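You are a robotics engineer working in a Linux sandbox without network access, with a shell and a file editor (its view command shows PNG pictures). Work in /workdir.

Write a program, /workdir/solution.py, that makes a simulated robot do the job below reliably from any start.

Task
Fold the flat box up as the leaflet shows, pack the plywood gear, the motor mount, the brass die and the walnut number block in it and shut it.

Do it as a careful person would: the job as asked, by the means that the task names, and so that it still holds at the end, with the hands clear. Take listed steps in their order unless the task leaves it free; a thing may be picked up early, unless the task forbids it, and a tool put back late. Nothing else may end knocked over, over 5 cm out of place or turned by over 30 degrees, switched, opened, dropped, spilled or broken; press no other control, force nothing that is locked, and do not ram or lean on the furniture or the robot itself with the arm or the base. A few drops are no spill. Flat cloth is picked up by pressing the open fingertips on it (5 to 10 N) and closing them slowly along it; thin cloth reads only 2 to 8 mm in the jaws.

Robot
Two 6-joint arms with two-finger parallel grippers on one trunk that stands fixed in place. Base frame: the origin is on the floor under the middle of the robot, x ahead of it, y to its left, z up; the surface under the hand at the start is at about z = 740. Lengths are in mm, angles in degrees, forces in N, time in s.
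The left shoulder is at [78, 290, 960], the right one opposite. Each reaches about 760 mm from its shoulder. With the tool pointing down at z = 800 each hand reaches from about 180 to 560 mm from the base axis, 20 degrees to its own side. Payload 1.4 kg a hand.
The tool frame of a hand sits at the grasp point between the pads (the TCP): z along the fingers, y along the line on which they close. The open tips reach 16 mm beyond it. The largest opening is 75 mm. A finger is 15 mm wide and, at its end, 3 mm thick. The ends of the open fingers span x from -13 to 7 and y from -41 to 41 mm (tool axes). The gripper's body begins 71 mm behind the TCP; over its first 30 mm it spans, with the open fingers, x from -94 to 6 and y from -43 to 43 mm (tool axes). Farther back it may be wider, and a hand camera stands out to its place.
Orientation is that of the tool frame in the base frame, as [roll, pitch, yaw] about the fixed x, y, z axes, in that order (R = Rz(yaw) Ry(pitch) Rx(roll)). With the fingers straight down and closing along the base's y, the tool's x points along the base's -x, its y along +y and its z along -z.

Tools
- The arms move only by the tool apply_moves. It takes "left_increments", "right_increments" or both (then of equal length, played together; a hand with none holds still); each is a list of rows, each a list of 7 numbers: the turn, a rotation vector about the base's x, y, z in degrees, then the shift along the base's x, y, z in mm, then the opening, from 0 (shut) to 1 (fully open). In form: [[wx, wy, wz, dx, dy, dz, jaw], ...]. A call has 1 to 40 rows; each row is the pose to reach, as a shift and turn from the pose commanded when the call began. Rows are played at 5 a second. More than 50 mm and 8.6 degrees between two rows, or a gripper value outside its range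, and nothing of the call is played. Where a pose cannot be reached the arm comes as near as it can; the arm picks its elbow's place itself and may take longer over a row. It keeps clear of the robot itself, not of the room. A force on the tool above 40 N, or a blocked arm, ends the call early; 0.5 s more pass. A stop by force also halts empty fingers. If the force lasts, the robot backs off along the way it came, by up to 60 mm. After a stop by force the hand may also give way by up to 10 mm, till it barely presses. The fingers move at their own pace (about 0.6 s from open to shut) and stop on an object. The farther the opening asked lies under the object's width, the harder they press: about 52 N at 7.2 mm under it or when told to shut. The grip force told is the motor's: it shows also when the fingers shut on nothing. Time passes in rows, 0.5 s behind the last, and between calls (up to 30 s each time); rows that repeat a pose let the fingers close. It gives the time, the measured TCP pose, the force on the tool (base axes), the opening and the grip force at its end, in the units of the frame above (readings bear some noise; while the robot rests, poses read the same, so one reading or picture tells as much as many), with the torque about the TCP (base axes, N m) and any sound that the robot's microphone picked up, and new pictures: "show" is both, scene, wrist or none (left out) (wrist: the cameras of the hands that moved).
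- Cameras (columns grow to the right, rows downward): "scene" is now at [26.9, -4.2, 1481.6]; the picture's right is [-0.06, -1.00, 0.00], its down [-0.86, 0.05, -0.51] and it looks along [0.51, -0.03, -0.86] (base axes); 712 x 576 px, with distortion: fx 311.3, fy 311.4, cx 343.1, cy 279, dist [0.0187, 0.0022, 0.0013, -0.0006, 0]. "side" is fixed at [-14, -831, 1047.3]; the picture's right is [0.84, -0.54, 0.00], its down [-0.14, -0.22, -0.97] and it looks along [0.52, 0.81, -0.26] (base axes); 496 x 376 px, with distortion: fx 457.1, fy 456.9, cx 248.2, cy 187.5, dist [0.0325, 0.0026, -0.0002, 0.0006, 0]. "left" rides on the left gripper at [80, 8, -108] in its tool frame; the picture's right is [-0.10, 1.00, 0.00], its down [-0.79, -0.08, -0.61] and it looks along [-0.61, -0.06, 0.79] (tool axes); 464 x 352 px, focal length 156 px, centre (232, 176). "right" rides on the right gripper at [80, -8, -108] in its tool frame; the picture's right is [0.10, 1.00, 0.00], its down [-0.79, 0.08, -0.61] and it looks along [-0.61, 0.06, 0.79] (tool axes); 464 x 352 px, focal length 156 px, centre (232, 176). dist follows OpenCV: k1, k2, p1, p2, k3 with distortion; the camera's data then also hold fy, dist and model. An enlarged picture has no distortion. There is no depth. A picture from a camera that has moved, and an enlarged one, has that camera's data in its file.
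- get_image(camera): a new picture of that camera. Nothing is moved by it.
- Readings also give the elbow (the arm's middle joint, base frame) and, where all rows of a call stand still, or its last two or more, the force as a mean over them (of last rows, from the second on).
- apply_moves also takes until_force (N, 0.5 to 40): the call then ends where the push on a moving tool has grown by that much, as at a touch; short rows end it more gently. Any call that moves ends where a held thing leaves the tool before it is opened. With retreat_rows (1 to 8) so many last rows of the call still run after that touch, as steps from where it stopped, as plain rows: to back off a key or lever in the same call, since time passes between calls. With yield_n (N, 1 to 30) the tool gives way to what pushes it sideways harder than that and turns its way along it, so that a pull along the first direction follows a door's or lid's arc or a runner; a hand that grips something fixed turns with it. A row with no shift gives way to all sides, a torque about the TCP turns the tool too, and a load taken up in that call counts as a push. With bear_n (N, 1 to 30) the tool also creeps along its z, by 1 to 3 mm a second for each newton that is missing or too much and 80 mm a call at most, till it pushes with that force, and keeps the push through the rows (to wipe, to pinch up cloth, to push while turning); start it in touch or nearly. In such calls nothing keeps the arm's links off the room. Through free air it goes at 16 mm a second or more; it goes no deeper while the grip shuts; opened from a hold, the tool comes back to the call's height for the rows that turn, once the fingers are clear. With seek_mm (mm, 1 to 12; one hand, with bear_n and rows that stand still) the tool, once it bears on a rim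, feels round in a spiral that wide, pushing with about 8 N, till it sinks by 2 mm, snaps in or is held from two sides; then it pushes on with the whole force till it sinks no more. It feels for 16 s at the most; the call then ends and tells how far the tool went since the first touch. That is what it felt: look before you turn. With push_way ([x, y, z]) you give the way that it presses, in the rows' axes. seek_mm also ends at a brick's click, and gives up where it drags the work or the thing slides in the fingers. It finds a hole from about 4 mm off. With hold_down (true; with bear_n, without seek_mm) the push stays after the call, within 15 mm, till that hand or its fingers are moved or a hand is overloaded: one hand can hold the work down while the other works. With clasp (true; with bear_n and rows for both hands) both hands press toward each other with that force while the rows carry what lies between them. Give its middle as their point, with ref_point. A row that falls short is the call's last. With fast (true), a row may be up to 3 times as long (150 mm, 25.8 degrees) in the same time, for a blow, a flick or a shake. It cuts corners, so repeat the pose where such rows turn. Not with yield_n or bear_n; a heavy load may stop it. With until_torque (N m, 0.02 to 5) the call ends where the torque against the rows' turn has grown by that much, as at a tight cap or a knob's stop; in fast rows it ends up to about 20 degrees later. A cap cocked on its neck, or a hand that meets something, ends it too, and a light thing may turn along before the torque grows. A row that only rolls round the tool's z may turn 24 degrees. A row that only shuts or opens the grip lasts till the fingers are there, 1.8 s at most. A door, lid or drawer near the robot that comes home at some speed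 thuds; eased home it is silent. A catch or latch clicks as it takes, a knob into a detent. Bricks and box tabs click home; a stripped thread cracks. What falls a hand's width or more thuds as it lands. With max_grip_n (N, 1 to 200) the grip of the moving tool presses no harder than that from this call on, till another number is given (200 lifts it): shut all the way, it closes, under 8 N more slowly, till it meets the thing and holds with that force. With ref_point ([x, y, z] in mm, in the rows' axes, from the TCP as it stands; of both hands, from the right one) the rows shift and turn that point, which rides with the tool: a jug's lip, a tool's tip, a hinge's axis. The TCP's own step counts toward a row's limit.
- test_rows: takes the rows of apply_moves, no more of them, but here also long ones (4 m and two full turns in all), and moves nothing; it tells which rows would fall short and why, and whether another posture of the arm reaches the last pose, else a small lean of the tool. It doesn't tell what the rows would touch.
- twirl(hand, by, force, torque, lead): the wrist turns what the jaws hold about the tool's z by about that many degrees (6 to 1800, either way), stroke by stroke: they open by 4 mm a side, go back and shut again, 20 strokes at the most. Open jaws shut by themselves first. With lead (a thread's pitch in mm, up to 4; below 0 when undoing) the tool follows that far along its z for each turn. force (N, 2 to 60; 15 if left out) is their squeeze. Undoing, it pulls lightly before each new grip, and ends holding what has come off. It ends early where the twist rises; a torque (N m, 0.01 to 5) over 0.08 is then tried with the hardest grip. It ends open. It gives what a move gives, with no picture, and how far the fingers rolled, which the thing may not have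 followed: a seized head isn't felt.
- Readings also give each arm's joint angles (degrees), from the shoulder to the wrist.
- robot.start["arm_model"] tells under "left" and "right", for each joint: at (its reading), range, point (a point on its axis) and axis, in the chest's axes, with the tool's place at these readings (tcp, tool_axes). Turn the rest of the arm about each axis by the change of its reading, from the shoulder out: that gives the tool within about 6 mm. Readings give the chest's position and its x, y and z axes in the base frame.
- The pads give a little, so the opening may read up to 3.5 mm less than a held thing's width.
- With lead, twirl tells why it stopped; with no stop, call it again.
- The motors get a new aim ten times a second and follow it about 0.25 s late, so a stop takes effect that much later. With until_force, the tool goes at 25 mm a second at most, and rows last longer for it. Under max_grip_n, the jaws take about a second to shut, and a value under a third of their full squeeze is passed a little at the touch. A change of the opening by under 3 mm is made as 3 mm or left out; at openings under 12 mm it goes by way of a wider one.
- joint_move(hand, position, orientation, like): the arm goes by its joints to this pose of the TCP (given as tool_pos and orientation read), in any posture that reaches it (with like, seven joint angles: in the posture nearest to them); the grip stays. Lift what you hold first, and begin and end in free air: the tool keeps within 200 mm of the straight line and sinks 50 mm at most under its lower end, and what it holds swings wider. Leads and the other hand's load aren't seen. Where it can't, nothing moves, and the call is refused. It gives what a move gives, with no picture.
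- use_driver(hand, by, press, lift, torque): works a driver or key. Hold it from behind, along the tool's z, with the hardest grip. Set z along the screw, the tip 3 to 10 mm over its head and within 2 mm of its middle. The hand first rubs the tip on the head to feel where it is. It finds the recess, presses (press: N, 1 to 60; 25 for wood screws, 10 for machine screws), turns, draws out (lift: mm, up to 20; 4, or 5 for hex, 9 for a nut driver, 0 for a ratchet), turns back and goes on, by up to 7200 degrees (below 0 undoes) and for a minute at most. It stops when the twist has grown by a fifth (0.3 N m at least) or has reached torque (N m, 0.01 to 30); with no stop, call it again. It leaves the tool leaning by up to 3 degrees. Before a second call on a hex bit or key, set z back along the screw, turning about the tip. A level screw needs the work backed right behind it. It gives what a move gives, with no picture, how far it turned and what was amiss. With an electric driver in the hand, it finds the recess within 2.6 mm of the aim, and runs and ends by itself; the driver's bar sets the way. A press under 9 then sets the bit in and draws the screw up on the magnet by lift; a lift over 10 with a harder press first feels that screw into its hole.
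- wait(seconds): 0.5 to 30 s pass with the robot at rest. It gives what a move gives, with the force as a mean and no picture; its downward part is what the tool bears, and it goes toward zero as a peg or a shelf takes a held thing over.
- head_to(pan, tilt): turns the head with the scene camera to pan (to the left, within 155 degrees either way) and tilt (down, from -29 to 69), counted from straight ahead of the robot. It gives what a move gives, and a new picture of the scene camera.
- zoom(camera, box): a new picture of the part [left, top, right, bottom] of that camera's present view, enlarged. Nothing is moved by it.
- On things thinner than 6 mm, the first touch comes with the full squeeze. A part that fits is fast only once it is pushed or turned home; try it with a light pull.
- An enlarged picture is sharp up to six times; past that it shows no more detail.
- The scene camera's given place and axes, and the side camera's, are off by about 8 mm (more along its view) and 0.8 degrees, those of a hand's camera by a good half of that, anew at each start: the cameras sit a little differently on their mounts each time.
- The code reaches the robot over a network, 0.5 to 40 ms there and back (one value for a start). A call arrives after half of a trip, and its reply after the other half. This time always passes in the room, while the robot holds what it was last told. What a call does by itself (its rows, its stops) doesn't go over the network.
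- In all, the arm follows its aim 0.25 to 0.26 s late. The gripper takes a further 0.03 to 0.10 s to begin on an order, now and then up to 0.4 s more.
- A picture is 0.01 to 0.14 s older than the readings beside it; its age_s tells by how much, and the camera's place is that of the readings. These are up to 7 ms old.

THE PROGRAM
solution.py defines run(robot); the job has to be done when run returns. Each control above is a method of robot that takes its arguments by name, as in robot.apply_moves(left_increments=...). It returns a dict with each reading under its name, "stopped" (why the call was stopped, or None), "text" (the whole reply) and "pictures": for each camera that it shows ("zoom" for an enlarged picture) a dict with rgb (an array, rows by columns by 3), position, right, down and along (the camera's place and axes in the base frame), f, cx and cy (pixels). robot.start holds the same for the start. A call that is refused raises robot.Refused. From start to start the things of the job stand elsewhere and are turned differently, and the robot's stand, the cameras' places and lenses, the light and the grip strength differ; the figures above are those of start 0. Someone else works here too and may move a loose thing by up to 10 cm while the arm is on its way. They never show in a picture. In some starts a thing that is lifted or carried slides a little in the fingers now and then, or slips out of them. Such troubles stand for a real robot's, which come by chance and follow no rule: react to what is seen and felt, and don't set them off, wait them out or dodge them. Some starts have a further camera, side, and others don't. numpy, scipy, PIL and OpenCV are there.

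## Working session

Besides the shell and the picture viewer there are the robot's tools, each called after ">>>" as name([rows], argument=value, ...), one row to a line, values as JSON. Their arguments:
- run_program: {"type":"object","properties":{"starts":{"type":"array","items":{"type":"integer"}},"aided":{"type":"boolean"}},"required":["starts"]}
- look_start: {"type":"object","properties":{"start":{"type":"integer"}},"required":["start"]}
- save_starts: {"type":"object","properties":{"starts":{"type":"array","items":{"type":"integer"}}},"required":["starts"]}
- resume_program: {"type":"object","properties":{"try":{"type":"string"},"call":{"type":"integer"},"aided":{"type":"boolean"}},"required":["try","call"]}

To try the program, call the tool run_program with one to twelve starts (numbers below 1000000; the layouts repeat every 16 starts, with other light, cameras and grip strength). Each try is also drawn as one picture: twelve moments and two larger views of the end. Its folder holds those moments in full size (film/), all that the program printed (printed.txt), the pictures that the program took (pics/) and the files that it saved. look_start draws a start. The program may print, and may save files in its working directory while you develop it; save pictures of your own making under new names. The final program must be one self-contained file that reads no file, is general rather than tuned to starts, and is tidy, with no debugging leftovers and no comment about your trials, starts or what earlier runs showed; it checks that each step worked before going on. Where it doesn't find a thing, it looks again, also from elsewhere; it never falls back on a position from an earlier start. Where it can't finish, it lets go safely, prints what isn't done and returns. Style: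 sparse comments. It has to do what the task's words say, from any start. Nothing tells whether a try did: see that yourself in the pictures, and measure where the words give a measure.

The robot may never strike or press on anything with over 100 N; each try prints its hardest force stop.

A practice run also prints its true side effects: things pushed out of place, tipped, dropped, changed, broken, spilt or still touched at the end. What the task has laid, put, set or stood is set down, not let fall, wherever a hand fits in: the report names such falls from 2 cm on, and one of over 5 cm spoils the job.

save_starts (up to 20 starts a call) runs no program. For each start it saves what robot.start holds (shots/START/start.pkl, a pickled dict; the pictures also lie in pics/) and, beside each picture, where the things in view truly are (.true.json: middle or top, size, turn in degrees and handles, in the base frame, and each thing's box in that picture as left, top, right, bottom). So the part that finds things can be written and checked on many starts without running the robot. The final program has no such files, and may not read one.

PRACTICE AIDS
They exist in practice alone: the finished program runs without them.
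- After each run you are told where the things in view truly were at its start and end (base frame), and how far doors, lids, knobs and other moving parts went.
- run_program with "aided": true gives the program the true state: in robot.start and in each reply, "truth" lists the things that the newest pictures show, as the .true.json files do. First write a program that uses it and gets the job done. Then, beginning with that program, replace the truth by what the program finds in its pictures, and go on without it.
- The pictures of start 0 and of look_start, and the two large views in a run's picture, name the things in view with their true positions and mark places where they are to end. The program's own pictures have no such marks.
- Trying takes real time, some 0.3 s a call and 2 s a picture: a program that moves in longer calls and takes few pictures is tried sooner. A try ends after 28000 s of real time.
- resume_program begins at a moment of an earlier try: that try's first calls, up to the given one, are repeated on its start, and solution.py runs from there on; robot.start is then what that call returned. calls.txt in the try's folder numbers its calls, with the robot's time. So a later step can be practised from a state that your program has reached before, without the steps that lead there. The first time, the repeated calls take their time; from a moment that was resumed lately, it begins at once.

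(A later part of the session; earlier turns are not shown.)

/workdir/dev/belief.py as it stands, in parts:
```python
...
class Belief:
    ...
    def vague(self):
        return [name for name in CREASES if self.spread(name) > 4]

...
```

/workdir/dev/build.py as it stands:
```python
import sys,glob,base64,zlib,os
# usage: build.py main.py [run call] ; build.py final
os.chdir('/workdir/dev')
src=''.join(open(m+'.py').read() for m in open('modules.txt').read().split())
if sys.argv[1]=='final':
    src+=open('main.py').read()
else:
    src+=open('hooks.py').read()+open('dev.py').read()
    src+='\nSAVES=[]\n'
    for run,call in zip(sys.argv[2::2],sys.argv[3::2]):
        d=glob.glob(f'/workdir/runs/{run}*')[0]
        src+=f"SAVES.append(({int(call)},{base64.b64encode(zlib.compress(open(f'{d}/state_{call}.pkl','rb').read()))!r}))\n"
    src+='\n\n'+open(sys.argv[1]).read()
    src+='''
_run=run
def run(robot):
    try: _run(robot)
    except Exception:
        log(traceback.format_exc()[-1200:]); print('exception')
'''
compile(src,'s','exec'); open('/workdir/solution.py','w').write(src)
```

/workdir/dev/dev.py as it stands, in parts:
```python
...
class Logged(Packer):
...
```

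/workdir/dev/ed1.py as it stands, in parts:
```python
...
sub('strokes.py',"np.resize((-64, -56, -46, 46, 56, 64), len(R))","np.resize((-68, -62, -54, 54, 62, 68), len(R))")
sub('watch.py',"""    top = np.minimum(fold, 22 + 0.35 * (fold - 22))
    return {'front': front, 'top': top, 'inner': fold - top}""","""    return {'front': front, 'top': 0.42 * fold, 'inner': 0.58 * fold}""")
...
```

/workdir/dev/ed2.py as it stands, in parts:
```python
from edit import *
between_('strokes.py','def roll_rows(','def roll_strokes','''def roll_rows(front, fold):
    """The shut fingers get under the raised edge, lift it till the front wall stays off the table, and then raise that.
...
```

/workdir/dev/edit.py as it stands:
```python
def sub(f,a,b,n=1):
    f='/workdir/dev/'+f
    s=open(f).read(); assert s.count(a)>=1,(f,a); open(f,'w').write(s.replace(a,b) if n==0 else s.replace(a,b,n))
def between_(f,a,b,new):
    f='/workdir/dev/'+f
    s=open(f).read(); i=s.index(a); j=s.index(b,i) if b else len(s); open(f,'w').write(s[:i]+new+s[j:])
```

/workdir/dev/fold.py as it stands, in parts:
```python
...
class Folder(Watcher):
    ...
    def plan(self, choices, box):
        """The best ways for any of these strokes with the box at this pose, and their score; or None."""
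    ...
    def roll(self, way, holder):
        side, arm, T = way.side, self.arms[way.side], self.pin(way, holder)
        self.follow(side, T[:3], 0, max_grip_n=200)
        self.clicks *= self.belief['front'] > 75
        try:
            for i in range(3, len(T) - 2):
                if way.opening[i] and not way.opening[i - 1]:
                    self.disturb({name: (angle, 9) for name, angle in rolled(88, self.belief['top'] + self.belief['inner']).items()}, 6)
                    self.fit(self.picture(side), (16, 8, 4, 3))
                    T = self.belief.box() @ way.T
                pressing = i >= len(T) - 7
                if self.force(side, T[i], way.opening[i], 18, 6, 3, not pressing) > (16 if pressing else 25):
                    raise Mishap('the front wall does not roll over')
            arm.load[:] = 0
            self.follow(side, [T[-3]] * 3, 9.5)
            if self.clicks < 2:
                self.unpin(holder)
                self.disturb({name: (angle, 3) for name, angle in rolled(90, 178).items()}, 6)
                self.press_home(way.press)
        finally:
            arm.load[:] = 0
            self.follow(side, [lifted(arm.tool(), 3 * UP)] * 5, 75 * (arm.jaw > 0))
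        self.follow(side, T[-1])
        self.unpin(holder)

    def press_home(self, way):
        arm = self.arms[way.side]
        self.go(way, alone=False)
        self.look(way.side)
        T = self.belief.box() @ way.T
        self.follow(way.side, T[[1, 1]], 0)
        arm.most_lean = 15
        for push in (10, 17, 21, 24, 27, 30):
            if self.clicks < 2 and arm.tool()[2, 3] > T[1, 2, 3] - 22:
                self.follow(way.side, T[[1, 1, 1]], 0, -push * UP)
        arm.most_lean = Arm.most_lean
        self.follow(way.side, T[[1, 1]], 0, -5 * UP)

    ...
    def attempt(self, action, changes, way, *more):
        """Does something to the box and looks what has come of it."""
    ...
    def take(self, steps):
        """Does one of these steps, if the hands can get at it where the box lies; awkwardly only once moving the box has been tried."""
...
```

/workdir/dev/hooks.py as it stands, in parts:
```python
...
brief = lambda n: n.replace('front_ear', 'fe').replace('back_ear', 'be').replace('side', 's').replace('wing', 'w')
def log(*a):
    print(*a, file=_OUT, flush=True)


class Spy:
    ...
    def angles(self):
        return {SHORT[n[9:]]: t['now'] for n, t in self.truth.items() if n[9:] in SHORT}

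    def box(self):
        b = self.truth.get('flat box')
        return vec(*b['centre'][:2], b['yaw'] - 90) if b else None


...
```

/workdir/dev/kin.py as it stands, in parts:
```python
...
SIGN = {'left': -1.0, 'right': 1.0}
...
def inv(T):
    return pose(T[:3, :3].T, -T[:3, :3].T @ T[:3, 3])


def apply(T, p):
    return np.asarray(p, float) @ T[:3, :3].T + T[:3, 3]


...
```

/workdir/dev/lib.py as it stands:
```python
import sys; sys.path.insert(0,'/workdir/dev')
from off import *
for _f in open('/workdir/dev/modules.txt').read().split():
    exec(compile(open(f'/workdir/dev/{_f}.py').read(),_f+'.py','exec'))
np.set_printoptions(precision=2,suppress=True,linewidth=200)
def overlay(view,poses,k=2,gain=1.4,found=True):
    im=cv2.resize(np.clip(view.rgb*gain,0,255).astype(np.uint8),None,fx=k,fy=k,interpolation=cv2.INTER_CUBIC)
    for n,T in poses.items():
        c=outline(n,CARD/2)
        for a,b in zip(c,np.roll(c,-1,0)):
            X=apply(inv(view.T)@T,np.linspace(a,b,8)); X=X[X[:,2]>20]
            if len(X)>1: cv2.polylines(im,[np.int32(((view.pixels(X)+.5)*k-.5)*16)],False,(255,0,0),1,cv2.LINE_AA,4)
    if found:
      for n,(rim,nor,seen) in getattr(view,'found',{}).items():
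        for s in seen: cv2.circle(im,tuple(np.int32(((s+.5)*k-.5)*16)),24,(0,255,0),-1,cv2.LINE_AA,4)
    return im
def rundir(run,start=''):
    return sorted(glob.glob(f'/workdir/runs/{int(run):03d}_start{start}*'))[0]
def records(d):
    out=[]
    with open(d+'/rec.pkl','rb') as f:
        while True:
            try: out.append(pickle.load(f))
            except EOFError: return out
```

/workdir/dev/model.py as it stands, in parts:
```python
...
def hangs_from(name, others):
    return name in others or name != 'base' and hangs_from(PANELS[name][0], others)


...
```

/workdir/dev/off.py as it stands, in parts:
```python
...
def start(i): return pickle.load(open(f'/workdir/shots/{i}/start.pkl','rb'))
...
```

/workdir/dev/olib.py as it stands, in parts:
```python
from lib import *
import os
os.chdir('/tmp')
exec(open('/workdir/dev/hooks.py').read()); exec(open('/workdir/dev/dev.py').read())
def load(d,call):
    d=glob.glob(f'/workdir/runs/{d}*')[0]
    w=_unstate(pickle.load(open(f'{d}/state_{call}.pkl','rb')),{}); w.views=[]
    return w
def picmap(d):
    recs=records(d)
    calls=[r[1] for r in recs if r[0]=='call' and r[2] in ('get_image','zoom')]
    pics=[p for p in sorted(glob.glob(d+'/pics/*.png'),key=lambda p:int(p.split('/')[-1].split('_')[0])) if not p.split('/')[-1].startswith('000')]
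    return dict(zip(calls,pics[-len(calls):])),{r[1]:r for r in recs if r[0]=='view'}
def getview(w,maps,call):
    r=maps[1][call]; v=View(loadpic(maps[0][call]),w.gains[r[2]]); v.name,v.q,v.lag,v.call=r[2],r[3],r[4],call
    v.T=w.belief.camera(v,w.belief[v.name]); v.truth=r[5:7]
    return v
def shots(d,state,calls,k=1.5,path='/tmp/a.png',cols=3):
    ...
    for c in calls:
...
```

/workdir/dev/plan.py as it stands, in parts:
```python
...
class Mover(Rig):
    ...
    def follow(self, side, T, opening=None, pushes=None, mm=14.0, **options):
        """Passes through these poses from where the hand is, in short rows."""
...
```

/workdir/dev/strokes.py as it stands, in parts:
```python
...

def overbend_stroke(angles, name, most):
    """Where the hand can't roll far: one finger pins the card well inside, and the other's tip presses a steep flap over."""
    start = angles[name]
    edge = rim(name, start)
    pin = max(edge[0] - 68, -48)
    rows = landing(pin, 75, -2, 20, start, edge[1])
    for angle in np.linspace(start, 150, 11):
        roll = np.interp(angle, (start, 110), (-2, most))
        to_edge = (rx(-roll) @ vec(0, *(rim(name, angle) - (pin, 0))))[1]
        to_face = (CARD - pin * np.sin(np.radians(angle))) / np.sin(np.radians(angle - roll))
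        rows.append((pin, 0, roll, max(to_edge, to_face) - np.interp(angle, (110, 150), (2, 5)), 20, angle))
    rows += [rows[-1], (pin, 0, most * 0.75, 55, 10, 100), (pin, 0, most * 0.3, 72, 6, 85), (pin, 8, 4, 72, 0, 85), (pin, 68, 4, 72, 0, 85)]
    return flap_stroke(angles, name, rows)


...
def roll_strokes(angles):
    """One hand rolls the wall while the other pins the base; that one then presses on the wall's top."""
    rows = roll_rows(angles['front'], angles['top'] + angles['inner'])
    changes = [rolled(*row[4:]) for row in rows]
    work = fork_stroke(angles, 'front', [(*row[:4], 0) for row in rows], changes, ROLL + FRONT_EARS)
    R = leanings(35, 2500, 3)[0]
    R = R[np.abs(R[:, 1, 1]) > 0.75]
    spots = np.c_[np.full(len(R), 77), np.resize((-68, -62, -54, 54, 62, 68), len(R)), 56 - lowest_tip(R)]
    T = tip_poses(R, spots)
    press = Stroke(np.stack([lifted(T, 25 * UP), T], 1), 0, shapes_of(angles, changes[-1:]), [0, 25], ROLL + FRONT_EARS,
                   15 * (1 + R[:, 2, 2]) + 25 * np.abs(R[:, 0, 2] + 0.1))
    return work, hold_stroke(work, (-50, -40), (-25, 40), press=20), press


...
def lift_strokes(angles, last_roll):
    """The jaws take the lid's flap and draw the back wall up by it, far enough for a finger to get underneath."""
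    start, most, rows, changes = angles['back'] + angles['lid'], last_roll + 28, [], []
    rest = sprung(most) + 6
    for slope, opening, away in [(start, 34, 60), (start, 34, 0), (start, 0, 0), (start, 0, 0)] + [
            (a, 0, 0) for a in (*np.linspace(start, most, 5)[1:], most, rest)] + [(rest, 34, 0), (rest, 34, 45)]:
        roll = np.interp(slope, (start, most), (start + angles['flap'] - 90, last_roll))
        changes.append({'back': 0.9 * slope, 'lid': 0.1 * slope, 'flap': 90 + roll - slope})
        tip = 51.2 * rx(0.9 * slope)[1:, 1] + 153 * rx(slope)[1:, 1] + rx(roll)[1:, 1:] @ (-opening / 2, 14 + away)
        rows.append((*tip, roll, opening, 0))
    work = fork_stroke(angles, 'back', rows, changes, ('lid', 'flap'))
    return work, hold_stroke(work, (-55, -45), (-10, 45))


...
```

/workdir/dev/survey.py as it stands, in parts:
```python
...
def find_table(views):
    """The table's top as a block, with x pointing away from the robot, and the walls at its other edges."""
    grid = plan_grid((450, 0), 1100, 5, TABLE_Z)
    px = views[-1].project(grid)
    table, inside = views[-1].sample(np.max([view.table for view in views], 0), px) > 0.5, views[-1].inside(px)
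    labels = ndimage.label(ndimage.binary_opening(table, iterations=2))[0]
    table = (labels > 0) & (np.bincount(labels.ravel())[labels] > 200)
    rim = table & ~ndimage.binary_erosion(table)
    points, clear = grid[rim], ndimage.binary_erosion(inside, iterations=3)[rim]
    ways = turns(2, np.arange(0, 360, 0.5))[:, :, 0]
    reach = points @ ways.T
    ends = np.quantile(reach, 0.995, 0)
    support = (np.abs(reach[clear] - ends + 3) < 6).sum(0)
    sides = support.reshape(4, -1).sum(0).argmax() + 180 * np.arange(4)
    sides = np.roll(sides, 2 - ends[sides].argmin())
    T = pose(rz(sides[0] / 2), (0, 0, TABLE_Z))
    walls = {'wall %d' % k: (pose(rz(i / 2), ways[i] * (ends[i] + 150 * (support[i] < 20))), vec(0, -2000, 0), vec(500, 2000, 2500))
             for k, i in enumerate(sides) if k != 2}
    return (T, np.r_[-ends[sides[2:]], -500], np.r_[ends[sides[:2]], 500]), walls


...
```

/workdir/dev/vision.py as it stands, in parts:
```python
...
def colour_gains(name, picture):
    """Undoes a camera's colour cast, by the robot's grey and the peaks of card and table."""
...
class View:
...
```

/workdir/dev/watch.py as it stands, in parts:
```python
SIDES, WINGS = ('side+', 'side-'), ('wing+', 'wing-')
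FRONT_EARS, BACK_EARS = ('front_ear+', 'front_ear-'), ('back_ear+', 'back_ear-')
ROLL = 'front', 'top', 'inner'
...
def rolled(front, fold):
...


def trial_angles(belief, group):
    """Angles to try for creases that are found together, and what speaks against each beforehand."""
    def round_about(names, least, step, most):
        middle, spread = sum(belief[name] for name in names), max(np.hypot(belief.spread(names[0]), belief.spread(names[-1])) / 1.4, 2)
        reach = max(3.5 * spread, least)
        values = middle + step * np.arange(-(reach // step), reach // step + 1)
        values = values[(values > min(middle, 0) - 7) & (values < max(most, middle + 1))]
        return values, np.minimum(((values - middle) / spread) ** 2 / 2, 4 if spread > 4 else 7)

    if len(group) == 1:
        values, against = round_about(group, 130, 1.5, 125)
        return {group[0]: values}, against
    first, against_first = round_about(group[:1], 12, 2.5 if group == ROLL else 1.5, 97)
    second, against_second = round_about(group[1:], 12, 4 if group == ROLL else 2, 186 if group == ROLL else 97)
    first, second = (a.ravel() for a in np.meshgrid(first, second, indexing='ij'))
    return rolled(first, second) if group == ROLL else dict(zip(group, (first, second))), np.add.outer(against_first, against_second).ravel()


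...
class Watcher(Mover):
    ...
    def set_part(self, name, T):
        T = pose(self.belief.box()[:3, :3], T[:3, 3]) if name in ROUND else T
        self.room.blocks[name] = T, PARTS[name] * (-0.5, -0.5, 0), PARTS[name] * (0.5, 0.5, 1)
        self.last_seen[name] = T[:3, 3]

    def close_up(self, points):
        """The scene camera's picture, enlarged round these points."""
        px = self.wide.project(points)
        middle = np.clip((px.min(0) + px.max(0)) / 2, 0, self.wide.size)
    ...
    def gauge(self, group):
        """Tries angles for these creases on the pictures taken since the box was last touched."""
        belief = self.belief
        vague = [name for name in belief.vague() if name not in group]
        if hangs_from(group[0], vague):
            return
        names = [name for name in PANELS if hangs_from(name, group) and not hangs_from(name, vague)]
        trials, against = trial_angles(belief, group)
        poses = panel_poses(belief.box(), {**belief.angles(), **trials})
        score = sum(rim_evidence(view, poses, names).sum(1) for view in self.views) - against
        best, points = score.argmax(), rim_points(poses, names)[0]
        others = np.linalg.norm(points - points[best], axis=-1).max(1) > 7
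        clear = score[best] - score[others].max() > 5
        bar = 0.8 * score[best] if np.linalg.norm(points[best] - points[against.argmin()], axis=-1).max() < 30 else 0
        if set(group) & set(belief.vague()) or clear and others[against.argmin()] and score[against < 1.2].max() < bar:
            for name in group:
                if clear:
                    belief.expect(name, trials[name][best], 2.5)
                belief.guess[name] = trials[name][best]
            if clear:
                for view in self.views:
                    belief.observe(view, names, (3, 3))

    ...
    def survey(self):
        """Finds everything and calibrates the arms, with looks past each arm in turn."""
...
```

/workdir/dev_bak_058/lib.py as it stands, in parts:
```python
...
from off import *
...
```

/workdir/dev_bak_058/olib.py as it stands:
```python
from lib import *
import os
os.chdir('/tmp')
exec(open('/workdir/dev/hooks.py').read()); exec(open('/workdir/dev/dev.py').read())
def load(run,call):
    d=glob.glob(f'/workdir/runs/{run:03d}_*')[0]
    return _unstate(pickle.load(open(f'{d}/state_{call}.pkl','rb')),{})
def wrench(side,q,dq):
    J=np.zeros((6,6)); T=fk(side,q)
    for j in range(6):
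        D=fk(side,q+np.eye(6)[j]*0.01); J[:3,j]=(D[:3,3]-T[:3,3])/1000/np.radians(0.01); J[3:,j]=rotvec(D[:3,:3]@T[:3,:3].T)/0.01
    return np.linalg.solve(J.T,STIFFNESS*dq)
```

```bash
cd /workdir/dev; export OMP_NUM_THREADS=1 OPENBLAS_NUM_THREADS=1; cat > t7.py <<'E'
from olib import *
for s in range(32,44):
    d='076_start%d'%s
    st=sorted(int(re.findall(r'(\d+).pkl',f)[0]) for f in glob.glob(f'/workdir/runs/{d}/state_*.pkl'))[0]
    w=load(d,st); T,lo,hi=w.room.table
    walls={n[-1]:round(b[0][:2,3]@b[0][:2,0]) for n,b in w.room.blocks.items() if 'wall' in n}
    L=w.room.blocks.get('leaflet')
    print(s%16,round(np.degrees(np.arctan2(T[1,0],T[0,0]))),lo[:2].round(),hi[:2].round(),walls,'size',(hi-lo)[:2].round(),'leaflet',L and apply(inv(T),L[0][:3,3])[:2].round(), [apply(inv(T),b[0][:3,3])[:2].round().tolist() for n,b in w.room.blocks.items() if 'thing' in n])
E
python3 t7.py; cat vision.py
```

```text
0 -44 [ 142. -525.] [841. 731.] {'0': 841, '1': 731, '3': 675} size [ 699. 1256.] leaflet [543.  59.] [[255.0, 583.0], [449.0, -450.0]]
1 -1 [ 141. -550.] [833. 584.] {'0': 833, '1': 584, '3': 700} size [ 693. 1135.] leaflet [573.  18.] [[246.0, 433.0]]
2 -44 [ 153. -502.] [848. 638.] {'0': 848, '1': 638, '3': 652} size [ 695. 1141.] leaflet [565.  76.] [[262.0, 487.0]]
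3 -45 [ 141. -442.] [838. 583.] {'0': 838, '1': 583, '3': 592} size [ 697. 1025.] leaflet [582.  46.] [[248.0, 432.0]]
4 -45 [ 201. -390.] [890. 587.] {'0': 1040, '1': 587, '3': 540} size [689. 978.] leaflet [665.   3.] [[304.0, 442.0], [508.0, 505.0]]
5 -47 [ 139. -410.] [836. 689.] {'0': 836, '1': 689, '3': 560} size [ 697. 1098.] leaflet [542. 143.] [[249.0, 535.0]]
6 -46 [ 144. -314.] [842. 736.] {'0': 992, '1': 736, '3': 464} size [ 697. 1050.] leaflet [559. 132.] [[255.0, 585.0]]
7 -44 [ 201. -576.] [895. 587.] {'0': 895, '1': 587, '3': 726} size [ 694. 1163.] leaflet [655. 108.] [[306.0, 435.0]]
8 0 [ 145. -425.] [840. 635.] {'0': 840, '1': 635, '3': 575} size [ 695. 1060.] leaflet [570. 107.] [[251.0, 485.0]]
9 -44 [ 197. -670.] [897. 578.] {'0': 897, '1': 728, '3': 820} size [ 700. 1247.] leaflet [629. -12.] [[487.0, -600.0], [314.0, 426.0]]
10 -46 [ 131. -519.] [828. 626.] {'0': 828, '1': 626, '3': 669} size [ 697. 1145.] leaflet [572. -10.] [[244.0, 478.0]]
11 1 [ 246. -760.] [943. 436.] {'0': 943, '1': 436, '3': 910} size [ 697. 1196.] leaflet [ 648. -186.] [[357.0, 286.0]]


CARD_TINT, TABLE_TINT = 0.47, -0.31


def log_tint(rgb):
    return np.log((rgb[..., 0] + 3) / (rgb[..., 2] + 3))


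def log_green(rgb):
    return np.log((rgb[..., 1] + 3) ** 2 / (rgb[..., 0] + 3) / (rgb[..., 2] + 3)) / 2


def between(values, low, high, soft):
    return np.clip(np.minimum(values - low, high - values) / soft + 0.5, 0, 1)


def colour_gains(name, picture):
    """Undoes a camera's colour cast, by the robot's grey and the peaks of card and table."""
    rgb = cv2.blur(picture['rgb'].astype(np.float32), (5, 5))
    if name == 'scene':
        view = View(picture)
        px = view.project(plan_grid((50, 0), (90, 400), 15, TRUNK[1][2]).reshape(-1, 3))
        grey = rgb[tuple(px[view.inside(px)].astype(int).T[::-1])]
    else:
        grey = rgb[-32:-2:2, 200:270:2].reshape(-1, 3)
    lit = rgb[rgb.mean(2) > 45][::7]
    tint = log_tint(lit)
    tries = np.median(log_tint(grey)) - 0.02 + np.linspace(-0.13, 0.13, 27)
    near = lambda value: np.exp(-0.5 * ((tint - value) / 0.04) ** 2).sum() + 20
    red = tries[np.argmax([near(w + CARD_TINT) * near(w + TABLE_TINT) for w in tries])]
    green = np.median(np.r_[log_green(lit[np.abs(tint - red - TABLE_TINT) < 0.05]) - 0.02, log_green(grey)])
    return np.exp(np.float32([-red / 2, -green, red / 2]))


def plan_grid(centre, half, cell, z):
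    xs, ys = (c + cell * np.arange(-(h // cell), h // cell + 1) for c, h in zip(centre, np.broadcast_to(half, 2)))
    return np.stack(np.meshgrid(xs, ys, [z], indexing='ij'), -1)[:, :, 0]


class View:
    def __init__(self, picture, gains=np.float32(1)):
        self.rgb = picture['rgb'].astype(np.float32)
        axes = np.array([picture['right'], picture['down'], picture['along']], float).T
        self.told = self.T = pose(Rotation.from_matrix(axes).as_matrix(), picture['position'])
        self.f = vec(picture['f'], picture.get('fy', picture['f']))
        self.c = vec(picture['cx'], picture['cy']) - 0.5
        self.dist = picture.get('dist')
        self.size = self.rgb.shape[1::-1]
        soft = np.minimum(cv2.GaussianBlur(self.rgb, (0, 0), 0.7) * gains, 255 * np.min(gains))
        self.tint, self.light, self.warm = log_tint(soft), soft.mean(2), soft[..., 0] - soft[..., 2]
        self.hue = cv2.GaussianBlur(log_green(soft) - 0.11 * self.tint, (0, 0), 1.0)
        self.card = between(self.tint, 0.27, 2, 0.1) * between(self.hue, -0.08, 0.12, 0.02)
        self.table = between(self.tint, -0.6, -0.16, 0.06) * between(self.hue, 0.0, 0.14, 0.02)
        self.slopes = np.dstack([slope for image in (np.log(self.light + 8), 2.5 * self.tint)
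                                 for slope in np.gradient(cv2.GaussianBlur(image, (0, 0), 0.9))[::-1]])

    def pixels(self, local):
        xy = local[..., :2] / np.maximum(local[..., 2:], 1.0)
        if self.dist is not None:
            k1, k2, p1, p2 = self.dist[:4]
            x, y = xy[..., 0], xy[..., 1]
            r2 = np.minimum(x * x + y * y, 4.0)
            gain = 1 + k1 * r2 + k2 * r2 * r2
            xy = np.stack([x * gain + 2 * p1 * x * y + p2 * (r2 + 2 * x * x),
                           y * gain + p1 * (r2 + 2 * y * y) + 2 * p2 * x * y], -1)
        return xy * self.f + self.c

    def project(self, points):
        local = apply(inv(self.T), points)
        return np.where(local[..., 2:] > 15, self.pixels(local), -99)

    def inside(self, px, margin=2):
        return ((px >= margin) & (px <= np.array(self.size) - 1 - margin)).all(-1)

    def sample(self, image, px):
        rows = np.float32(px.reshape(-1, *px.shape[-2:]))
        return cv2.remap(image, rows[..., 0], rows[..., 1], cv2.INTER_LINEAR).reshape(px.shape[:-1] + image.shape[2:])

    def fill(self, mask, corners, value, scale=1):
        local, kept = apply(inv(self.T), corners), []
        for a, b in zip(local, np.roll(local, -1, 0)):
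            if a[2] > 15:
                kept.append(a)
            if (a[2] > 15) != (b[2] > 15):
                kept.append(a + (b - a) * (15 - a[2]) / (b[2] - a[2]))
        if len(kept) > 2:
            px = (self.pixels(np.array(kept)) + 0.5) * scale - 0.5
            cv2.fillPoly(mask, [np.int32(np.round(px * 16))], value, shift=4)

    def silhouette(self, poses, scale=3):
        mask = np.zeros((self.size[1] * scale, self.size[0] * scale), np.uint8)
        for name, T in poses.items():
            for z in (-CARD / 2, 0, CARD / 2):
                self.fill(mask, apply(T, outline(name, z)), 1, scale)
        return mask


def match_rims(view, poses, reach, names):
    """Pairs points on the box's outline with the nearest card-to-table edge across it."""
    mask = view.silhouette(poses)
    covered = lambda px: view.sample(mask, (px + 0.5) * 3 - 0.5) > 0
    steps = np.arange(-reach - 3, reach + 3.01, 0.5)
    found = {}
    for name in names:
        points, along = RIMS[name]
        T = inv(view.T) @ poses[name]
        px = view.pixels(apply(T, points))
        tangent = view.pixels(apply(T, points + along)) - px
        normal = tangent[:, ::-1] * (1, -1) / (np.linalg.norm(tangent, axis=1)[:, None] + 1e-9)
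        rise = ((view.pixels(apply(T, points + UP * CARD / 2)) - px) * normal).sum(1)
        gap = (np.abs(rise) + 1.0)[:, None]
        ahead, behind = covered(px + normal * gap), covered(px - normal * gap)
        sign = np.where(ahead, -1.0, 1.0)
        rim = points + UP * CARD / 2 * np.sign(rise * sign)[:, None]
        normal = normal * sign[:, None]
        px = view.pixels(apply(T, rim))
        keep = (ahead != behind) & view.inside(px, 4) & (apply(T, rim)[:, 2] > 40)
        keep &= ~covered(px + normal * 3.5) & covered(px - normal * 3)
        if not keep.any():
            continue
        rim, px, normal = rim[keep], px[keep], normal[keep]
        line = px[:, None] + normal[:, None] * steps[:, None]
        warm, tint = view.sample(view.warm, line), view.sample(view.tint, line)
        drop = warm[:, 4:-8] - warm[:, 8:-4]
        valid = (tint[:, :-12] > CARD_TINT - 0.2) & (tint[:, 12:] < TABLE_TINT + 0.22)
        valid &= view.inside(line[:, :-12], 0) & view.inside(line[:, 12:], 0)
        score = drop * valid / (1 + (steps[6:-6] / reach) ** 2)
        best = score.argmax(1)
        rows = np.flatnonzero(score.max(1) > 4)
        if not len(rows):
            continue
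        window = best[rows, None] + np.arange(1, 12)
        fall = np.maximum(warm[rows[:, None], window - 1] - warm[rows[:, None], window + 1], 0) ** 2
        shift = (fall * steps[window]).sum(1) / (fall.sum(1) + 1e-9)
        found[name] = rim[rows], normal[rows], px[rows] + normal[rows] * shift[:, None]
    return found


def rim_errors(view, T, poses, found):
    back = inv(T)
    errors = [((view.pixels(apply(back @ poses[name], rim)) - seen) * normal).sum(1)
              for name, (rim, normal, seen) in found.items()]
    return np.concatenate(errors) if errors else np.zeros(0)


def nudge(x):
    return pose(rot(x[3:6]), x[:3])


def rim_points(poses, names):
    """Points on the rims of these panels and the rims' directions there."""
    frames = np.broadcast_arrays(*[poses[name] for name in names])
    turned = [np.stack(RIMS[name], 0)[:, None] @ np.swapaxes(T.reshape(-1, 4, 4)[:, :3, :3], 1, 2) for name, T in zip(names, frames)]
    return (np.concatenate([p + T[..., None, :3, 3] for (p, _), T in zip(turned, frames)], 1),
            np.concatenate([along for _, along in turned], 1))


def rim_evidence(view, poses, names):
    """What a picture says of each point on these panels' rims [shape, point]: above 0 for it, below 0 against it."""
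    points, along = rim_points(poses, names)
    eye = view.T[:3, 3]
    distance = np.linalg.norm(points - eye, axis=-1)
    across = np.cross(points - eye, along)
    length = np.linalg.norm(across, axis=-1)
    across /= length[..., None] + 1e-9
    off = across * (3 + 1.6 * distance / view.f[0])[..., None]
    probes = np.stack([points - off, points, points + off])
    depth = np.minimum(nearest_card(poses, eye, probes), 9)
    covered, depth = depth[::2] < 9, (depth - 1) * distance
    px = view.project(probes)
    card, table = view.sample(view.card, px) > 0.5, view.sample(view.table, px) > 0.5
    shown = (depth[1] > -5) & (np.abs(depth[0] + depth[2]) > 2.5) & (length > 0.35 * distance) & view.inside(px).all(0)
    wrong = np.where(covered, table[::2], card[::2]).any(0)
    veiled = (covered & ~card[::2]).any(0) | ~card.any(0)
    tangent = view.project(points + along) - px[1]
    tangent /= np.linalg.norm(tangent, axis=-1)[..., None] + 1e-9
    slopes = view.sample(view.slopes, view.project(np.stack([points + k * across for k in (-1.4, 0, 1.4)])))
    slopes = slopes.reshape(slopes.shape[:-1] + (2, 2))
    lengthwise = slopes[..., 0] * tangent[..., None, 0] + slopes[..., 1] * tangent[..., None, 1]
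    crosswise = slopes[..., 0] * tangent[..., None, 1] - slopes[..., 1] * tangent[..., None, 0]
    edge = np.maximum(np.abs(crosswise) - 2 * np.abs(lengthwise), 0).sum(-1).mean(0)
    value = edge / (edge + 0.07) * 1.5 - 0.35 + 0.3 * (~covered & table[::2]).any(0)
    facing = np.concatenate([np.abs(seen_from(poses[name], eye[None])[..., 2]) + np.zeros((len(points), len(RIMS[name][0]))) for name in names], 1)
    value = np.minimum(value, value * np.clip(5 * facing / distance, 0.3, 1))  # a panel seen edge-on shares its edge with others
    return shown * np.where(wrong, -1, np.where(veiled, 0, value))


def find_box(view, angles, near):
    """The box's place and heading in a wide view, and how well it fits. Its walls are taken to look as they would from near."""
    cell, eye = 5.0, view.T[:3, 3]
    grid = plan_grid((400, 0), (750, 950), cell, FLOOR_Z)
    px = view.project(grid)
    card = view.sample(view.card, px)
    votes = card - view.sample(view.table, px) - 0.15 * (1 - card)
    best = (-np.inf,)
    for heading in range(-180, 180, 3):
        shape = np.zeros((161, 161), np.uint8)
        for name, T in panel_poses(box_pose(*near, heading), angles).items():
            rays = apply(T, outline(name)) - eye
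            corners = (eye + rays * (FLOOR_Z - eye[2]) / rays[:, 2:])[:, :2] - near
            cv2.fillPoly(shape, [np.int32((corners[:, ::-1] / cell + 80) * 16)], 1, shift=4)
        template = 2.0 * shape - cv2.dilate(shape, np.ones((11, 11), np.uint8))
        score = cv2.matchTemplate(np.float32(votes), np.float32(template), cv2.TM_CCORR)
        i, j = np.unravel_index(score.argmax(), score.shape)
        best = max(best, (score[i, j] / shape.sum(), *grid[i + 80, j + 80, :2], heading))
    return vec(*best[1:]), best[0]
```

```bash
cd /workdir/dev; export OMP_NUM_THREADS=1 OPENBLAS_NUM_THREADS=1; cat > ed3.py <<'E'
from edit import *
# walls
sub('survey.py',"(ends[i] + 150 * (support[i] < 20))","max(ends[i], 560 * (support[i] < 20))")
sub('survey.py','''and the walls at its other edges."""''','''and the walls at its other edges.
    An edge that is out of view is taken to leave room for the arms at rest."""''')
# things on parts
sub('watch.py',"""        self.last_seen[name] = T[:3, 3]
""","""        self.last_seen[name] = T[:3, 3]
        for other, block in list(self.room.blocks.items()):
            if other.startswith('thing') and np.linalg.norm(block[0][:3, 3] - T[:3, 3]) < 20:
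                del self.room.blocks[other]
""")
# roll prior
sub('watch.py',"""    return rolled(first, second) if group == ROLL else dict(zip(group, (first, second))), np.add.outer(against_first, against_second).ravel()
""","""    against = np.add.outer(against_first, against_second).ravel()
    if group == ROLL:  # once the front wall has sprung back, so has its fold
        return rolled(first, second), against + 99 * ((first < 70) & (second > 120))
    return dict(zip(group, (first, second))), against
""")
sub('watch.py',"        if hangs_from(group[0], vague):\n","        if hangs_from(group[0], vague) or group[0] in FRONT_EARS and belief['front'] > 30 and not set(group) & set(belief.vague()):\n")
# pinch
sub('fold.py',"""            self.follow(side, [T[-3]] * 3, 9.5)
""","""            for opening in (14, 9.8):  # the jaws leave out small changes, and a tight pinch keeps the tabs from their slots
                self.follow(side, [T[-3]] * 3, opening)
""")
sub('fold.py',"(10, 17, 21, 24, 27, 30)","(10, 17, 21, 24, 26, 27)")
sub('strokes.py',"25 * np.abs(R[:, 0, 2] + 0.1)","25 * np.abs(R[:, 0, 2] - 0.2)")
# lift
sub('strokes.py',"angles['back'] + angles['lid'], last_roll + 28, [], []","angles['back'] + angles['lid'], 58 + 0.6 * angles['back'], [], []")
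# overbend
sub('strokes.py',"def overbend_stroke(angles, name, most):","def overbend_stroke(angles, name, most, last=150):")
sub('strokes.py',"    for angle in np.linspace(start, 150, 11):\n        roll = np.interp(angle, (start, 110), (-2, most))","    for angle in np.linspace(start, last, 11):\n        roll = np.interp(angle, (start, max(start + 20, 110)), (-2, most))")
E
python3 ed3.py; cat > e5.py <<'E'
def run(robot):
    w = Logged(Spy(robot))
    w.wanted = ()
    w.survey()
    wait = w.robot._r.wait
    def peek(seconds):
        r = wait(seconds=seconds)
        w.robot.get_image(camera='scene')
        log('      held', {brief(n): round(w.robot.angles().get(n, -99)) for n in WINGS}, [round(r[s + '_gripper_width'], 1) for s in SIGN], [round(r[s + '_grip_force']) for s in SIGN])
        return r
    w.robot.wait = peek
    for name in WINGS[::-1]:
        for k in range(8):
            a = w.belief[name]
            if a > 55 or not w.take([('prise' if a < 30 else 'bend', name)]):
                break
        for last in (158, 168):
            if w.belief[name] > 55:
                found = w.plan(([overbend_stroke(w.belief.angles(), name, most, last)] for most in (32, 24)), w.belief.box())
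                log('over', last, found and found[0])
                if found:
                    w.steps = Counter(w.tries)
                    w.attempt(w.bend, {name: (88, 8)}, found[1])
E
python3 build.py e5.py; python3 - <<'E'
from lib import *
for i in range(16):
    s=start(i); v=View(s['pictures']['scene'],colour_gains('scene',s['pictures']['scene'])); t,w=find_table([v])
    print(i,t[1][:2].round(),t[2][:2].round(),{n[-1]:round(b[0][:2,3]@b[0][:2,0]) for n,b in w.items()})
E
```

```text
0 [ 160. -554.] [886. 724.] {'0': 886, '1': 724, '3': 560}
1 [ 144. -526.] [840. 585.] {'0': 840, '1': 585, '3': 560}
2 [ 141. -640.] [841. 651.] {'0': 841, '1': 651, '3': 640}
3 [ 145. -661.] [845. 601.] {'0': 845, '1': 601, '3': 661}
4 [ 202. -480.] [902. 583.] {'0': 902, '1': 583, '3': 560}
5 [ 136. -394.] [834. 703.] {'0': 834, '1': 703, '3': 560}
6 [ 153. -495.] [854. 735.] {'0': 854, '1': 735, '3': 560}
7 [ 177. -488.] [838. 608.] {'0': 838, '1': 608, '3': 560}
8 [ 149. -710.] [841. 650.] {'0': 841, '1': 650, '3': 710}
9 [ 230. -677.] [923. 598.] {'0': 923, '1': 598, '3': 677}
10 [ 154. -434.] [854. 643.] {'0': 854, '1': 643, '3': 560}
11 [ 238. -593.] [934. 436.] {'0': 934, '1': 436, '3': 593}
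12 [ 134. -691.] [836. 656.] {'0': 836, '1': 656, '3': 691}
13 [ 141. -652.] [844. 739.] {'0': 844, '1': 739, '3': 652}
14 [ 187. -555.] [887. 686.] {'0': 887, '1': 686, '3': 560}
15 [ 199. -535.] [912. 697.] {'0': 912, '1': 697, '3': 560}
```

>>> run_program(starts=[32,43,37,47], aided=true)

```text
start 32: the program ran to its end; ended at 234 s after 98 calls; force stops 0; side effects: none; picture: runs/077_start32/film.png
truly, at the start (base frame, mm): flat box middle [368.0, -81.0, 741.0], turned 158.0 degrees; plywood gear middle [698.0, 20.0, 749.0], turned 1.0 degrees; flat box inside top [368.0, -83.0, 743.0], turned 158.0 degrees; motor mount middle [769.0, -110.0, 748.0], turned 160.0 degrees; brass die middle [742.0, 139.0, 748.0], turned -130.0 degrees; walnut number block middle [573.0, 48.0, 749.0], turned 91.0 degrees; flat box back wall middle [328.0, -181.0, 741.0], turned to -0.0 degrees (shut 90.0, open 0.0); flat box lid middle [290.0, -275.0, 741.0], turned to 0.0 degrees (shut 90.0, open 0.0); flat box left back ear middle [432.0, -222.0, 741.0], turned to 0.0 degrees (shut 90.0, open 0.0); flat box left lid wing middle [383.0, -316.0, 741.0], turned to 0.0 degrees (shut 90.0, open 0.0); flat box right back ear middle [225.0, -138.0, 741.0], turned to 0.0 degrees (shut 90.0, open 0.0); flat box right front ear middle [305.0, 60.0, 741.0], turned to -0.0 degrees (shut 90.0, open 0.0); flat box left side middle [472.0, -123.0, 741.0], turned to 0.0 degrees (shut 90.0, open 0.0); flat box right lid wing middle [195.0, -240.0, 741.0], turned to 0.0 degrees (shut 90.0, open 0.0); flat box inner wall middle [430.0, 71.0, 741.0], turned to -0.0 degrees (shut 90.0, open 0.0); flat box wall top middle [419.0, 45.0, 741.0], turned to -0.0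 degrees (shut 90.0, open 0.0)
truly, at the end (base frame, mm): flat box middle [381.0, -81.0, 742.0], turned 158.0 degrees; plywood gear middle [698.0, 20.0, 749.0], turned 1.0 degrees; flat box inside top [380.0, -83.0, 743.0], turned 158.0 degrees; motor mount middle [769.0, -110.0, 748.0], turned 160.0 degrees; brass die middle [742.0, 139.0, 748.0], turned -130.0 degrees; walnut number block middle [573.0, 48.0, 749.0], turned 91.0 degrees; flat box left lid wing middle [375.0, -308.0, 761.0], turned to 98.5 degrees (shut 90.0, open 0.0); flat box lid middle [303.0, -276.0, 741.0], turned to 0.0 degrees (shut 90.0, open 0.0); flat box left back ear middle [445.0, -222.0, 742.0], turned to 0.1 degrees (shut 90.0, open 0.0); flat box back wall middle [341.0, -181.0, 742.0], turned to -0.1 degrees (shut 90.0, open 0.0); flat box lid flap middle [266.0, -366.0, 742.0], turned to 0.3 degrees (shut 90.0, open 0.0); box leaflet middle [485.0, -423.0, 873.0], turned -145.0 degrees; flat box right lid wing middle [207.0, -241.0, 742.0], turned to 0.6 degrees (shut 90.0, open 0.0); flat box right side middle [277.0, -40.0, 742.0], turned to 0.1 degrees (shut 90.0, open 0.0); flat box right front ear middle [317.0, 60.0, 742.0], turned to 0.0 degrees (shut 90.0, open 0.0); flat box right back ear middle [237.0, -139.0, 742.0], turned to 0.2 degrees (shut 90.0, open 0.0)
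truly, parts that move: flat box back wall turns from 90 (shut) to 0 (open) degrees: -0 at the start, -0.1 to -0 on the way, -0.1 at the end; flat box lid turns from 90 (shut) to 0 (open) degrees: 0 at the start, 0 to 0.1 on the way, 0 at the end; flat box left back ear turns from 90 (shut) to 0 (open) degrees: 0 at the start, 0 to 0.1 on the way, 0.1 at the end; flat box left lid wing turns from 90 (shut) to 0 (open) degrees: 0 at the start, 0 to 164.6 on the way, 98.5 at the end; flat box right back ear turns from 90 (shut) to 0 (open) degrees: 0 at the start, 0 to 0.2 on the way, 0.2 at the end; flat box right front ear turns from 90 (shut) to 0 (open) degrees: -0 at the start, -0 to -0 on the way, 0 at the end; flat box left side turns from 90 (shut) to 0 (open) degrees: 0 at the start, 0 to 0.1 on the way, 0.1 at the end; flat box right lid wing turns from 90 (shut) to 0 (open) degrees: 0 at the start, 0 to 0.6 on the way, 0.6 at the end

start 43: the program ran to its end; ended at 423 s after 164 calls; force stops 1, the hardest at 40 N; side effects: none; picture: runs/077_start43/film.png
truly, at the start (base frame, mm): flat box middle [455.0, -164.0, 741.0], turned 149.0 degrees; plywood gear middle [494.0, 286.0, 749.0], turned -112.0 degrees; flat box inside top [454.0, -166.0, 743.0], turned 149.0 degrees; motor mount middle [550.0, 135.0, 748.0], turned -143.0 degrees; brass die middle [316.0, 102.0, 748.0], turned 78.0 degrees; walnut number block middle [585.0, 235.0, 749.0], turned -119.0 degrees; carriage middle [355.0, 285.0, 754.0], turned -79.0 degrees; flat box right side middle [359.0, -106.0, 741.0], turned to 0.0 degrees (shut 90.0, open 0.0); flat box right back ear middle [303.0, -197.0, 741.0], turned to 0.0 degrees (shut 90.0, open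 0.0); flat box right front ear middle [415.0, -14.0, 741.0], turned to -0.0 degrees (shut 90.0, open 0.0); flat box right lid wing middle [257.0, -292.0, 741.0], turned to 0.0 degrees (shut 90.0, open 0.0); flat box back wall middle [399.0, -256.0, 741.0], turned to -0.0 degrees (shut 90.0, open 0.0); flat box front wall middle [511.0, -73.0, 741.0], turned to -0.0 degrees (shut 90.0, open 0.0); flat box wall top middle [526.0, -48.0, 741.0], turned to -0.0 degrees (shut 90.0, open 0.0); flat box inner wall middle [541.0, -24.0, 741.0], turned to -0.0 degrees (shut 90.0, open 0.0); flat box lid middle [346.0, -343.0, 741.0], turned to 0.0 degrees (shut 90.0, open 0.0)
truly, at the end (base frame, mm): flat box middle [458.0, -157.0, 742.0], turned 150.0 degrees; plywood gear middle [494.0, 286.0, 749.0], turned -112.0 degrees; flat box inside top [457.0, -159.0, 743.0], turned 150.0 degrees; motor mount middle [550.0, 135.0, 748.0], turned -143.0 degrees; brass die middle [316.0, 102.0, 748.0], turned 78.0 degrees; walnut number block middle [585.0, 235.0, 749.0], turned -119.0 degrees; flat box right lid wing middle [281.0, -300.0, 761.0], turned to 94.3 degrees (shut 90.0, open 0.0); flat box lid middle [352.0, -338.0, 741.0], turned to 0.0 degrees (shut 90.0, open 0.0); flat box lid flap middle [303.0, -422.0, 742.0], turned to 0.5 degrees (shut 90.0, open 0.0); flat box right back ear middle [308.0, -193.0, 742.0], turned to 0.2 degrees (shut 90.0, open 0.0); flat box back wall middle [404.0, -250.0, 742.0], turned to -0.0 degrees (shut 90.0, open 0.0); flat box left lid wing middle [419.0, -381.0, 761.0], turned to 98.1 degrees (shut 90.0, open 0.0); flat box left back ear middle [501.0, -306.0, 742.0], turned to 0.2 degrees (shut 90.0, open 0.0); flat box right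 side middle [361.0, -100.0, 742.0], turned to 0.2 degrees (shut 90.0, open 0.0); carriage middle [355.0, 285.0, 754.0], turned -79.0 degrees; flat box left side middle [555.0, -214.0, 742.0], turned to 0.3 degrees (shut 90.0, open 0.0)
truly, parts that move: flat box right side turns from 90 (shut) to 0 (open) degrees: 0 at the start, 0 to 0.3 on the way, 0.2 at the end; flat box right back ear turns from 90 (shut) to 0 (open) degrees: 0 at the start, 0 to 0.2 on the way, 0.2 at the end; flat box right front ear turns from 90 (shut) to 0 (open) degrees: -0 at the start, -0 to -0 on the way, 0 at the end; flat box right lid wing turns from 90 (shut) to 0 (open) degrees: 0 at the start, 0 to 157.7 on the way, 94.3 at the end; flat box back wall turns from 90 (shut) to 0 (open) degrees: -0 at the start, -0.2 to -0 on the way, -0 at the end; flat box front wall turns from 90 (shut) to 0 (open) degrees: -0 at the start, -0 to -0 on the way, -0 at the end; flat box wall top turns from 90 (shut) to 0 (open) degrees: -0 at the start, -0 to -0 on the way, -0 at the end; flat box inner wall turns from 90 (shut) to 0 (open) degrees: -0 at the start, -0 to -0 on the way, -0 at the end

start 37: the program ran to its end; ended at 116 s after 48 calls; force stops 0; side effects: none; picture: runs/077_start37/film.png
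truly, at the start (base frame, mm): flat box middle [392.0, -136.0, 741.0], turned 124.0 degrees; plywood gear middle [508.0, 93.0, 749.0], turned 35.0 degrees; flat box inside top [390.0, -137.0, 743.0], turned 124.0 degrees; motor mount middle [684.0, 187.0, 748.0], turned 57.0 degrees; brass die middle [739.0, 56.0, 748.0], turned -24.0 degrees; walnut number block middle [600.0, 122.0, 749.0], turned 131.0 degrees; flat box back wall middle [302.0, -195.0, 741.0], turned to -0.0 degrees (shut 90.0, open 0.0); flat box right back ear middle [241.0, -102.0, 741.0], turned to 0.0 degrees (shut 90.0, open 0.0); flat box right side middle [329.0, -43.0, 741.0], turned to 0.0 degrees (shut 90.0, open 0.0); flat box lid middle [218.0, -252.0, 741.0], turned to 0.0 degrees (shut 90.0, open 0.0); flat box right lid wing middle [159.0, -169.0, 741.0], turned to 0.0 degrees (shut 90.0, open 0.0); flat box right front ear middle [419.0, 17.0, 741.0], turned to -0.0 degrees (shut 90.0, open 0.0); flat box left back ear middle [365.0, -288.0, 741.0], turned to 0.0 degrees (shut 90.0, open 0.0); flat box left side middle [454.0, -229.0, 741.0], turned to 0.0 degrees (shut 90.0, open 0.0); flat box front wall middle [481.0, -76.0, 741.0], turned to -0.0 degrees (shut 90.0, open 0.0); carriage middle [559.0, 198.0, 754.0], turned -124.0 degrees
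truly, at the end (base frame, mm): flat box middle [392.0, -136.0, 741.0], turned 124.0 degrees; plywood gear middle [508.0, 93.0, 749.0], turned 35.0 degrees; flat box inside top [390.0, -137.0, 743.0], turned 124.0 degrees; motor mount middle [684.0, 187.0, 748.0], turned 57.0 degrees; brass die middle [739.0, 56.0, 748.0], turned -24.0 degrees; walnut number block middle [600.0, 122.0, 749.0], turned 131.0 degrees; flat box right side middle [329.0, -43.0, 741.0], turned to 0.0 degrees (shut 90.0, open 0.0); flat box right back ear middle [241.0, -102.0, 741.0], turned to 0.0 degrees (shut 90.0, open 0.0); flat box right front ear middle [419.0, 17.0, 741.0], turned to -0.0 degrees (shut 90.0, open 0.0); flat box back wall middle [302.0, -195.0, 741.0], turned to -0.0 degrees (shut 90.0, open 0.0); flat box front wall middle [481.0, -76.0, 741.0], turned to -0.0 degrees (shut 90.0, open 0.0); flat box wall top middle [505.0, -60.0, 741.0], turned to -0.0 degrees (shut 90.0, open 0.0); flat box right lid wing middle [159.0, -169.0, 741.0], turned to 0.0 degrees (shut 90.0, open 0.0); flat box inner wall middle [529.0, -45.0, 741.0], turned to -0.0 degrees (shut 90.0, open 0.0); flat box lid middle [218.0, -252.0, 741.0], turned to 0.0 degrees (shut 90.0, open 0.0); flat box left side middle [454.0, -229.0, 741.0], turned to 0.0 degrees (shut 90.0, open 0.0)
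truly, parts that move: flat box back wall turns from 90 (shut) to 0 (open) degrees: -0 at the start, -0 to -0 on the way, -0 at the end; flat box right back ear turns from 90 (shut) to 0 (open) degrees: 0 at the start, 0 to 0 on the way, 0 at the end; flat box right side turns from 90 (shut) to 0 (open) degrees: 0 at the start, 0 to 0 on the way, 0 at the end; flat box lid turns from 90 (shut) to 0 (open) degrees: 0 at the start, 0 to 0 on the way, 0 at the end; flat box right lid wing turns from 90 (shut) to 0 (open) degrees: 0 at the start, 0 to 0 on the way, 0 at the end; flat box right front ear turns from 90 (shut) to 0 (open) degrees: -0 at the start, -0 to -0 on the way, -0 at the end; flat box left back ear turns from 90 (shut) to 0 (open) degrees: 0 at the start, 0 to 0 on the way, 0 at the end; flat box left side turns from 90 (shut) to 0 (open) degrees: 0 at the start, 0 to 0 on the way, 0 at the end

start 47: the program ran to its end; ended at 119 s after 48 calls; force stops 0; side effects: none; picture: runs/077_start47/film.png
truly, at the start (base frame, mm): flat box middle [345.0, -180.0, 741.0], turned 112.0 degrees; plywood gear middle [511.0, 93.0, 749.0], turned -29.0 degrees; flat box inside top [344.0, -181.0, 743.0], turned 112.0 degrees; motor mount middle [609.0, -89.0, 748.0], turned 149.0 degrees; brass die middle [656.0, -37.0, 748.0], turned 114.0 degrees; walnut number block middle [710.0, 95.0, 749.0], turned 30.0 degrees; flat box back wall middle [246.0, -220.0, 741.0], turned to -0.0 degrees (shut 90.0, open 0.0); flat box left side middle [387.0, -284.0, 741.0], turned to 0.0 degrees (shut 90.0, open 0.0); flat box left back ear middle [288.0, -324.0, 741.0], turned to 0.0 degrees (shut 90.0, open 0.0); flat box front wall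 middle [445.0, -140.0, 741.0], turned to -0.0 degrees (shut 90.0, open 0.0); flat box right side middle [303.0, -76.0, 741.0], turned to 0.0 degrees (shut 90.0, open 0.0); flat box left front ear middle [487.0, -244.0, 741.0], turned to -0.0 degrees (shut 90.0, open 0.0); flat box right back ear middle [204.0, -116.0, 741.0], turned to 0.0 degrees (shut 90.0, open 0.0); flat box wall top middle [471.0, -129.0, 741.0], turned to -0.0 degrees (shut 90.0, open 0.0); flat box right front ear middle [403.0, -36.0, 741.0], turned to -0.0 degrees (shut 90.0, open 0.0); flat box lid middle [151.0, -258.0, 741.0], turned to 0.0 degrees (shut 90.0, open 0.0)
truly, at the end (base frame, mm): flat box middle [345.0, -180.0, 741.0], turned 112.0 degrees; plywood gear middle [511.0, 93.0, 749.0], turned -29.0 degrees; flat box inside top [344.0, -181.0, 743.0], turned 112.0 degrees; motor mount middle [609.0, -89.0, 748.0], turned 149.0 degrees; brass die middle [656.0, -37.0, 748.0], turned 114.0 degrees; walnut number block middle [710.0, 95.0, 749.0], turned 30.0 degrees; flat box right side middle [303.0, -76.0, 741.0], turned to 0.0 degrees (shut 90.0, open 0.0); flat box right front ear middle [403.0, -36.0, 741.0], turned to -0.0 degrees (shut 90.0, open 0.0); flat box right back ear middle [204.0, -116.0, 741.0], turned to 0.0 degrees (shut 90.0, open 0.0); flat box front wall middle [445.0, -140.0, 741.0], turned to -0.0 degrees (shut 90.0, open 0.0); flat box wall top middle [471.0, -129.0, 741.0], turned to -0.0 degrees (shut 90.0, open 0.0); flat box inner wall middle [498.0, -118.0, 741.0], turned to -0.0 degrees (shut 90.0, open 0.0); flat box back wall middle [246.0, -220.0, 741.0], turned to -0.0 degrees (shut 90.0, open 0.0); flat box right lid wing middle [110.0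, -165.0, 741.0], turned to 0.0 degrees (shut 90.0, open 0.0); flat box left side middle [387.0, -284.0, 741.0], turned to 0.0 degrees (shut 90.0, open 0.0); flat box left front ear middle [487.0, -244.0, 741.0], turned to -0.0 degrees (shut 90.0, open 0.0)
truly, parts that move: flat box back wall turns from 90 (shut) to 0 (open) degrees: -0 at the start, -0 to -0 on the way, -0 at the end; flat box left side turns from 90 (shut) to 0 (open) degrees: 0 at the start, 0 to 0 on the way, 0 at the end; flat box left back ear turns from 90 (shut) to 0 (open) degrees: 0 at the start, 0 to 0 on the way, 0 at the end; flat box front wall turns from 90 (shut) to 0 (open) degrees: -0 at the start, -0 to -0 on the way, -0 at the end; flat box right side turns from 90 (shut) to 0 (open) degrees: 0 at the start, 0 to 0 on the way, 0 at the end; flat box left front ear turns from 90 (shut) to 0 (open) degrees: -0 at the start, -0 to -0 on the way, -0 at the end; flat box right back ear turns from 90 (shut) to 0 (open) degrees: 0 at the start, 0 to 0 on the way, 0 at the end; flat box wall top turns from 90 (shut) to 0 (open) degrees: -0 at the start, -0 to -0 on the way, -0 at the end
```

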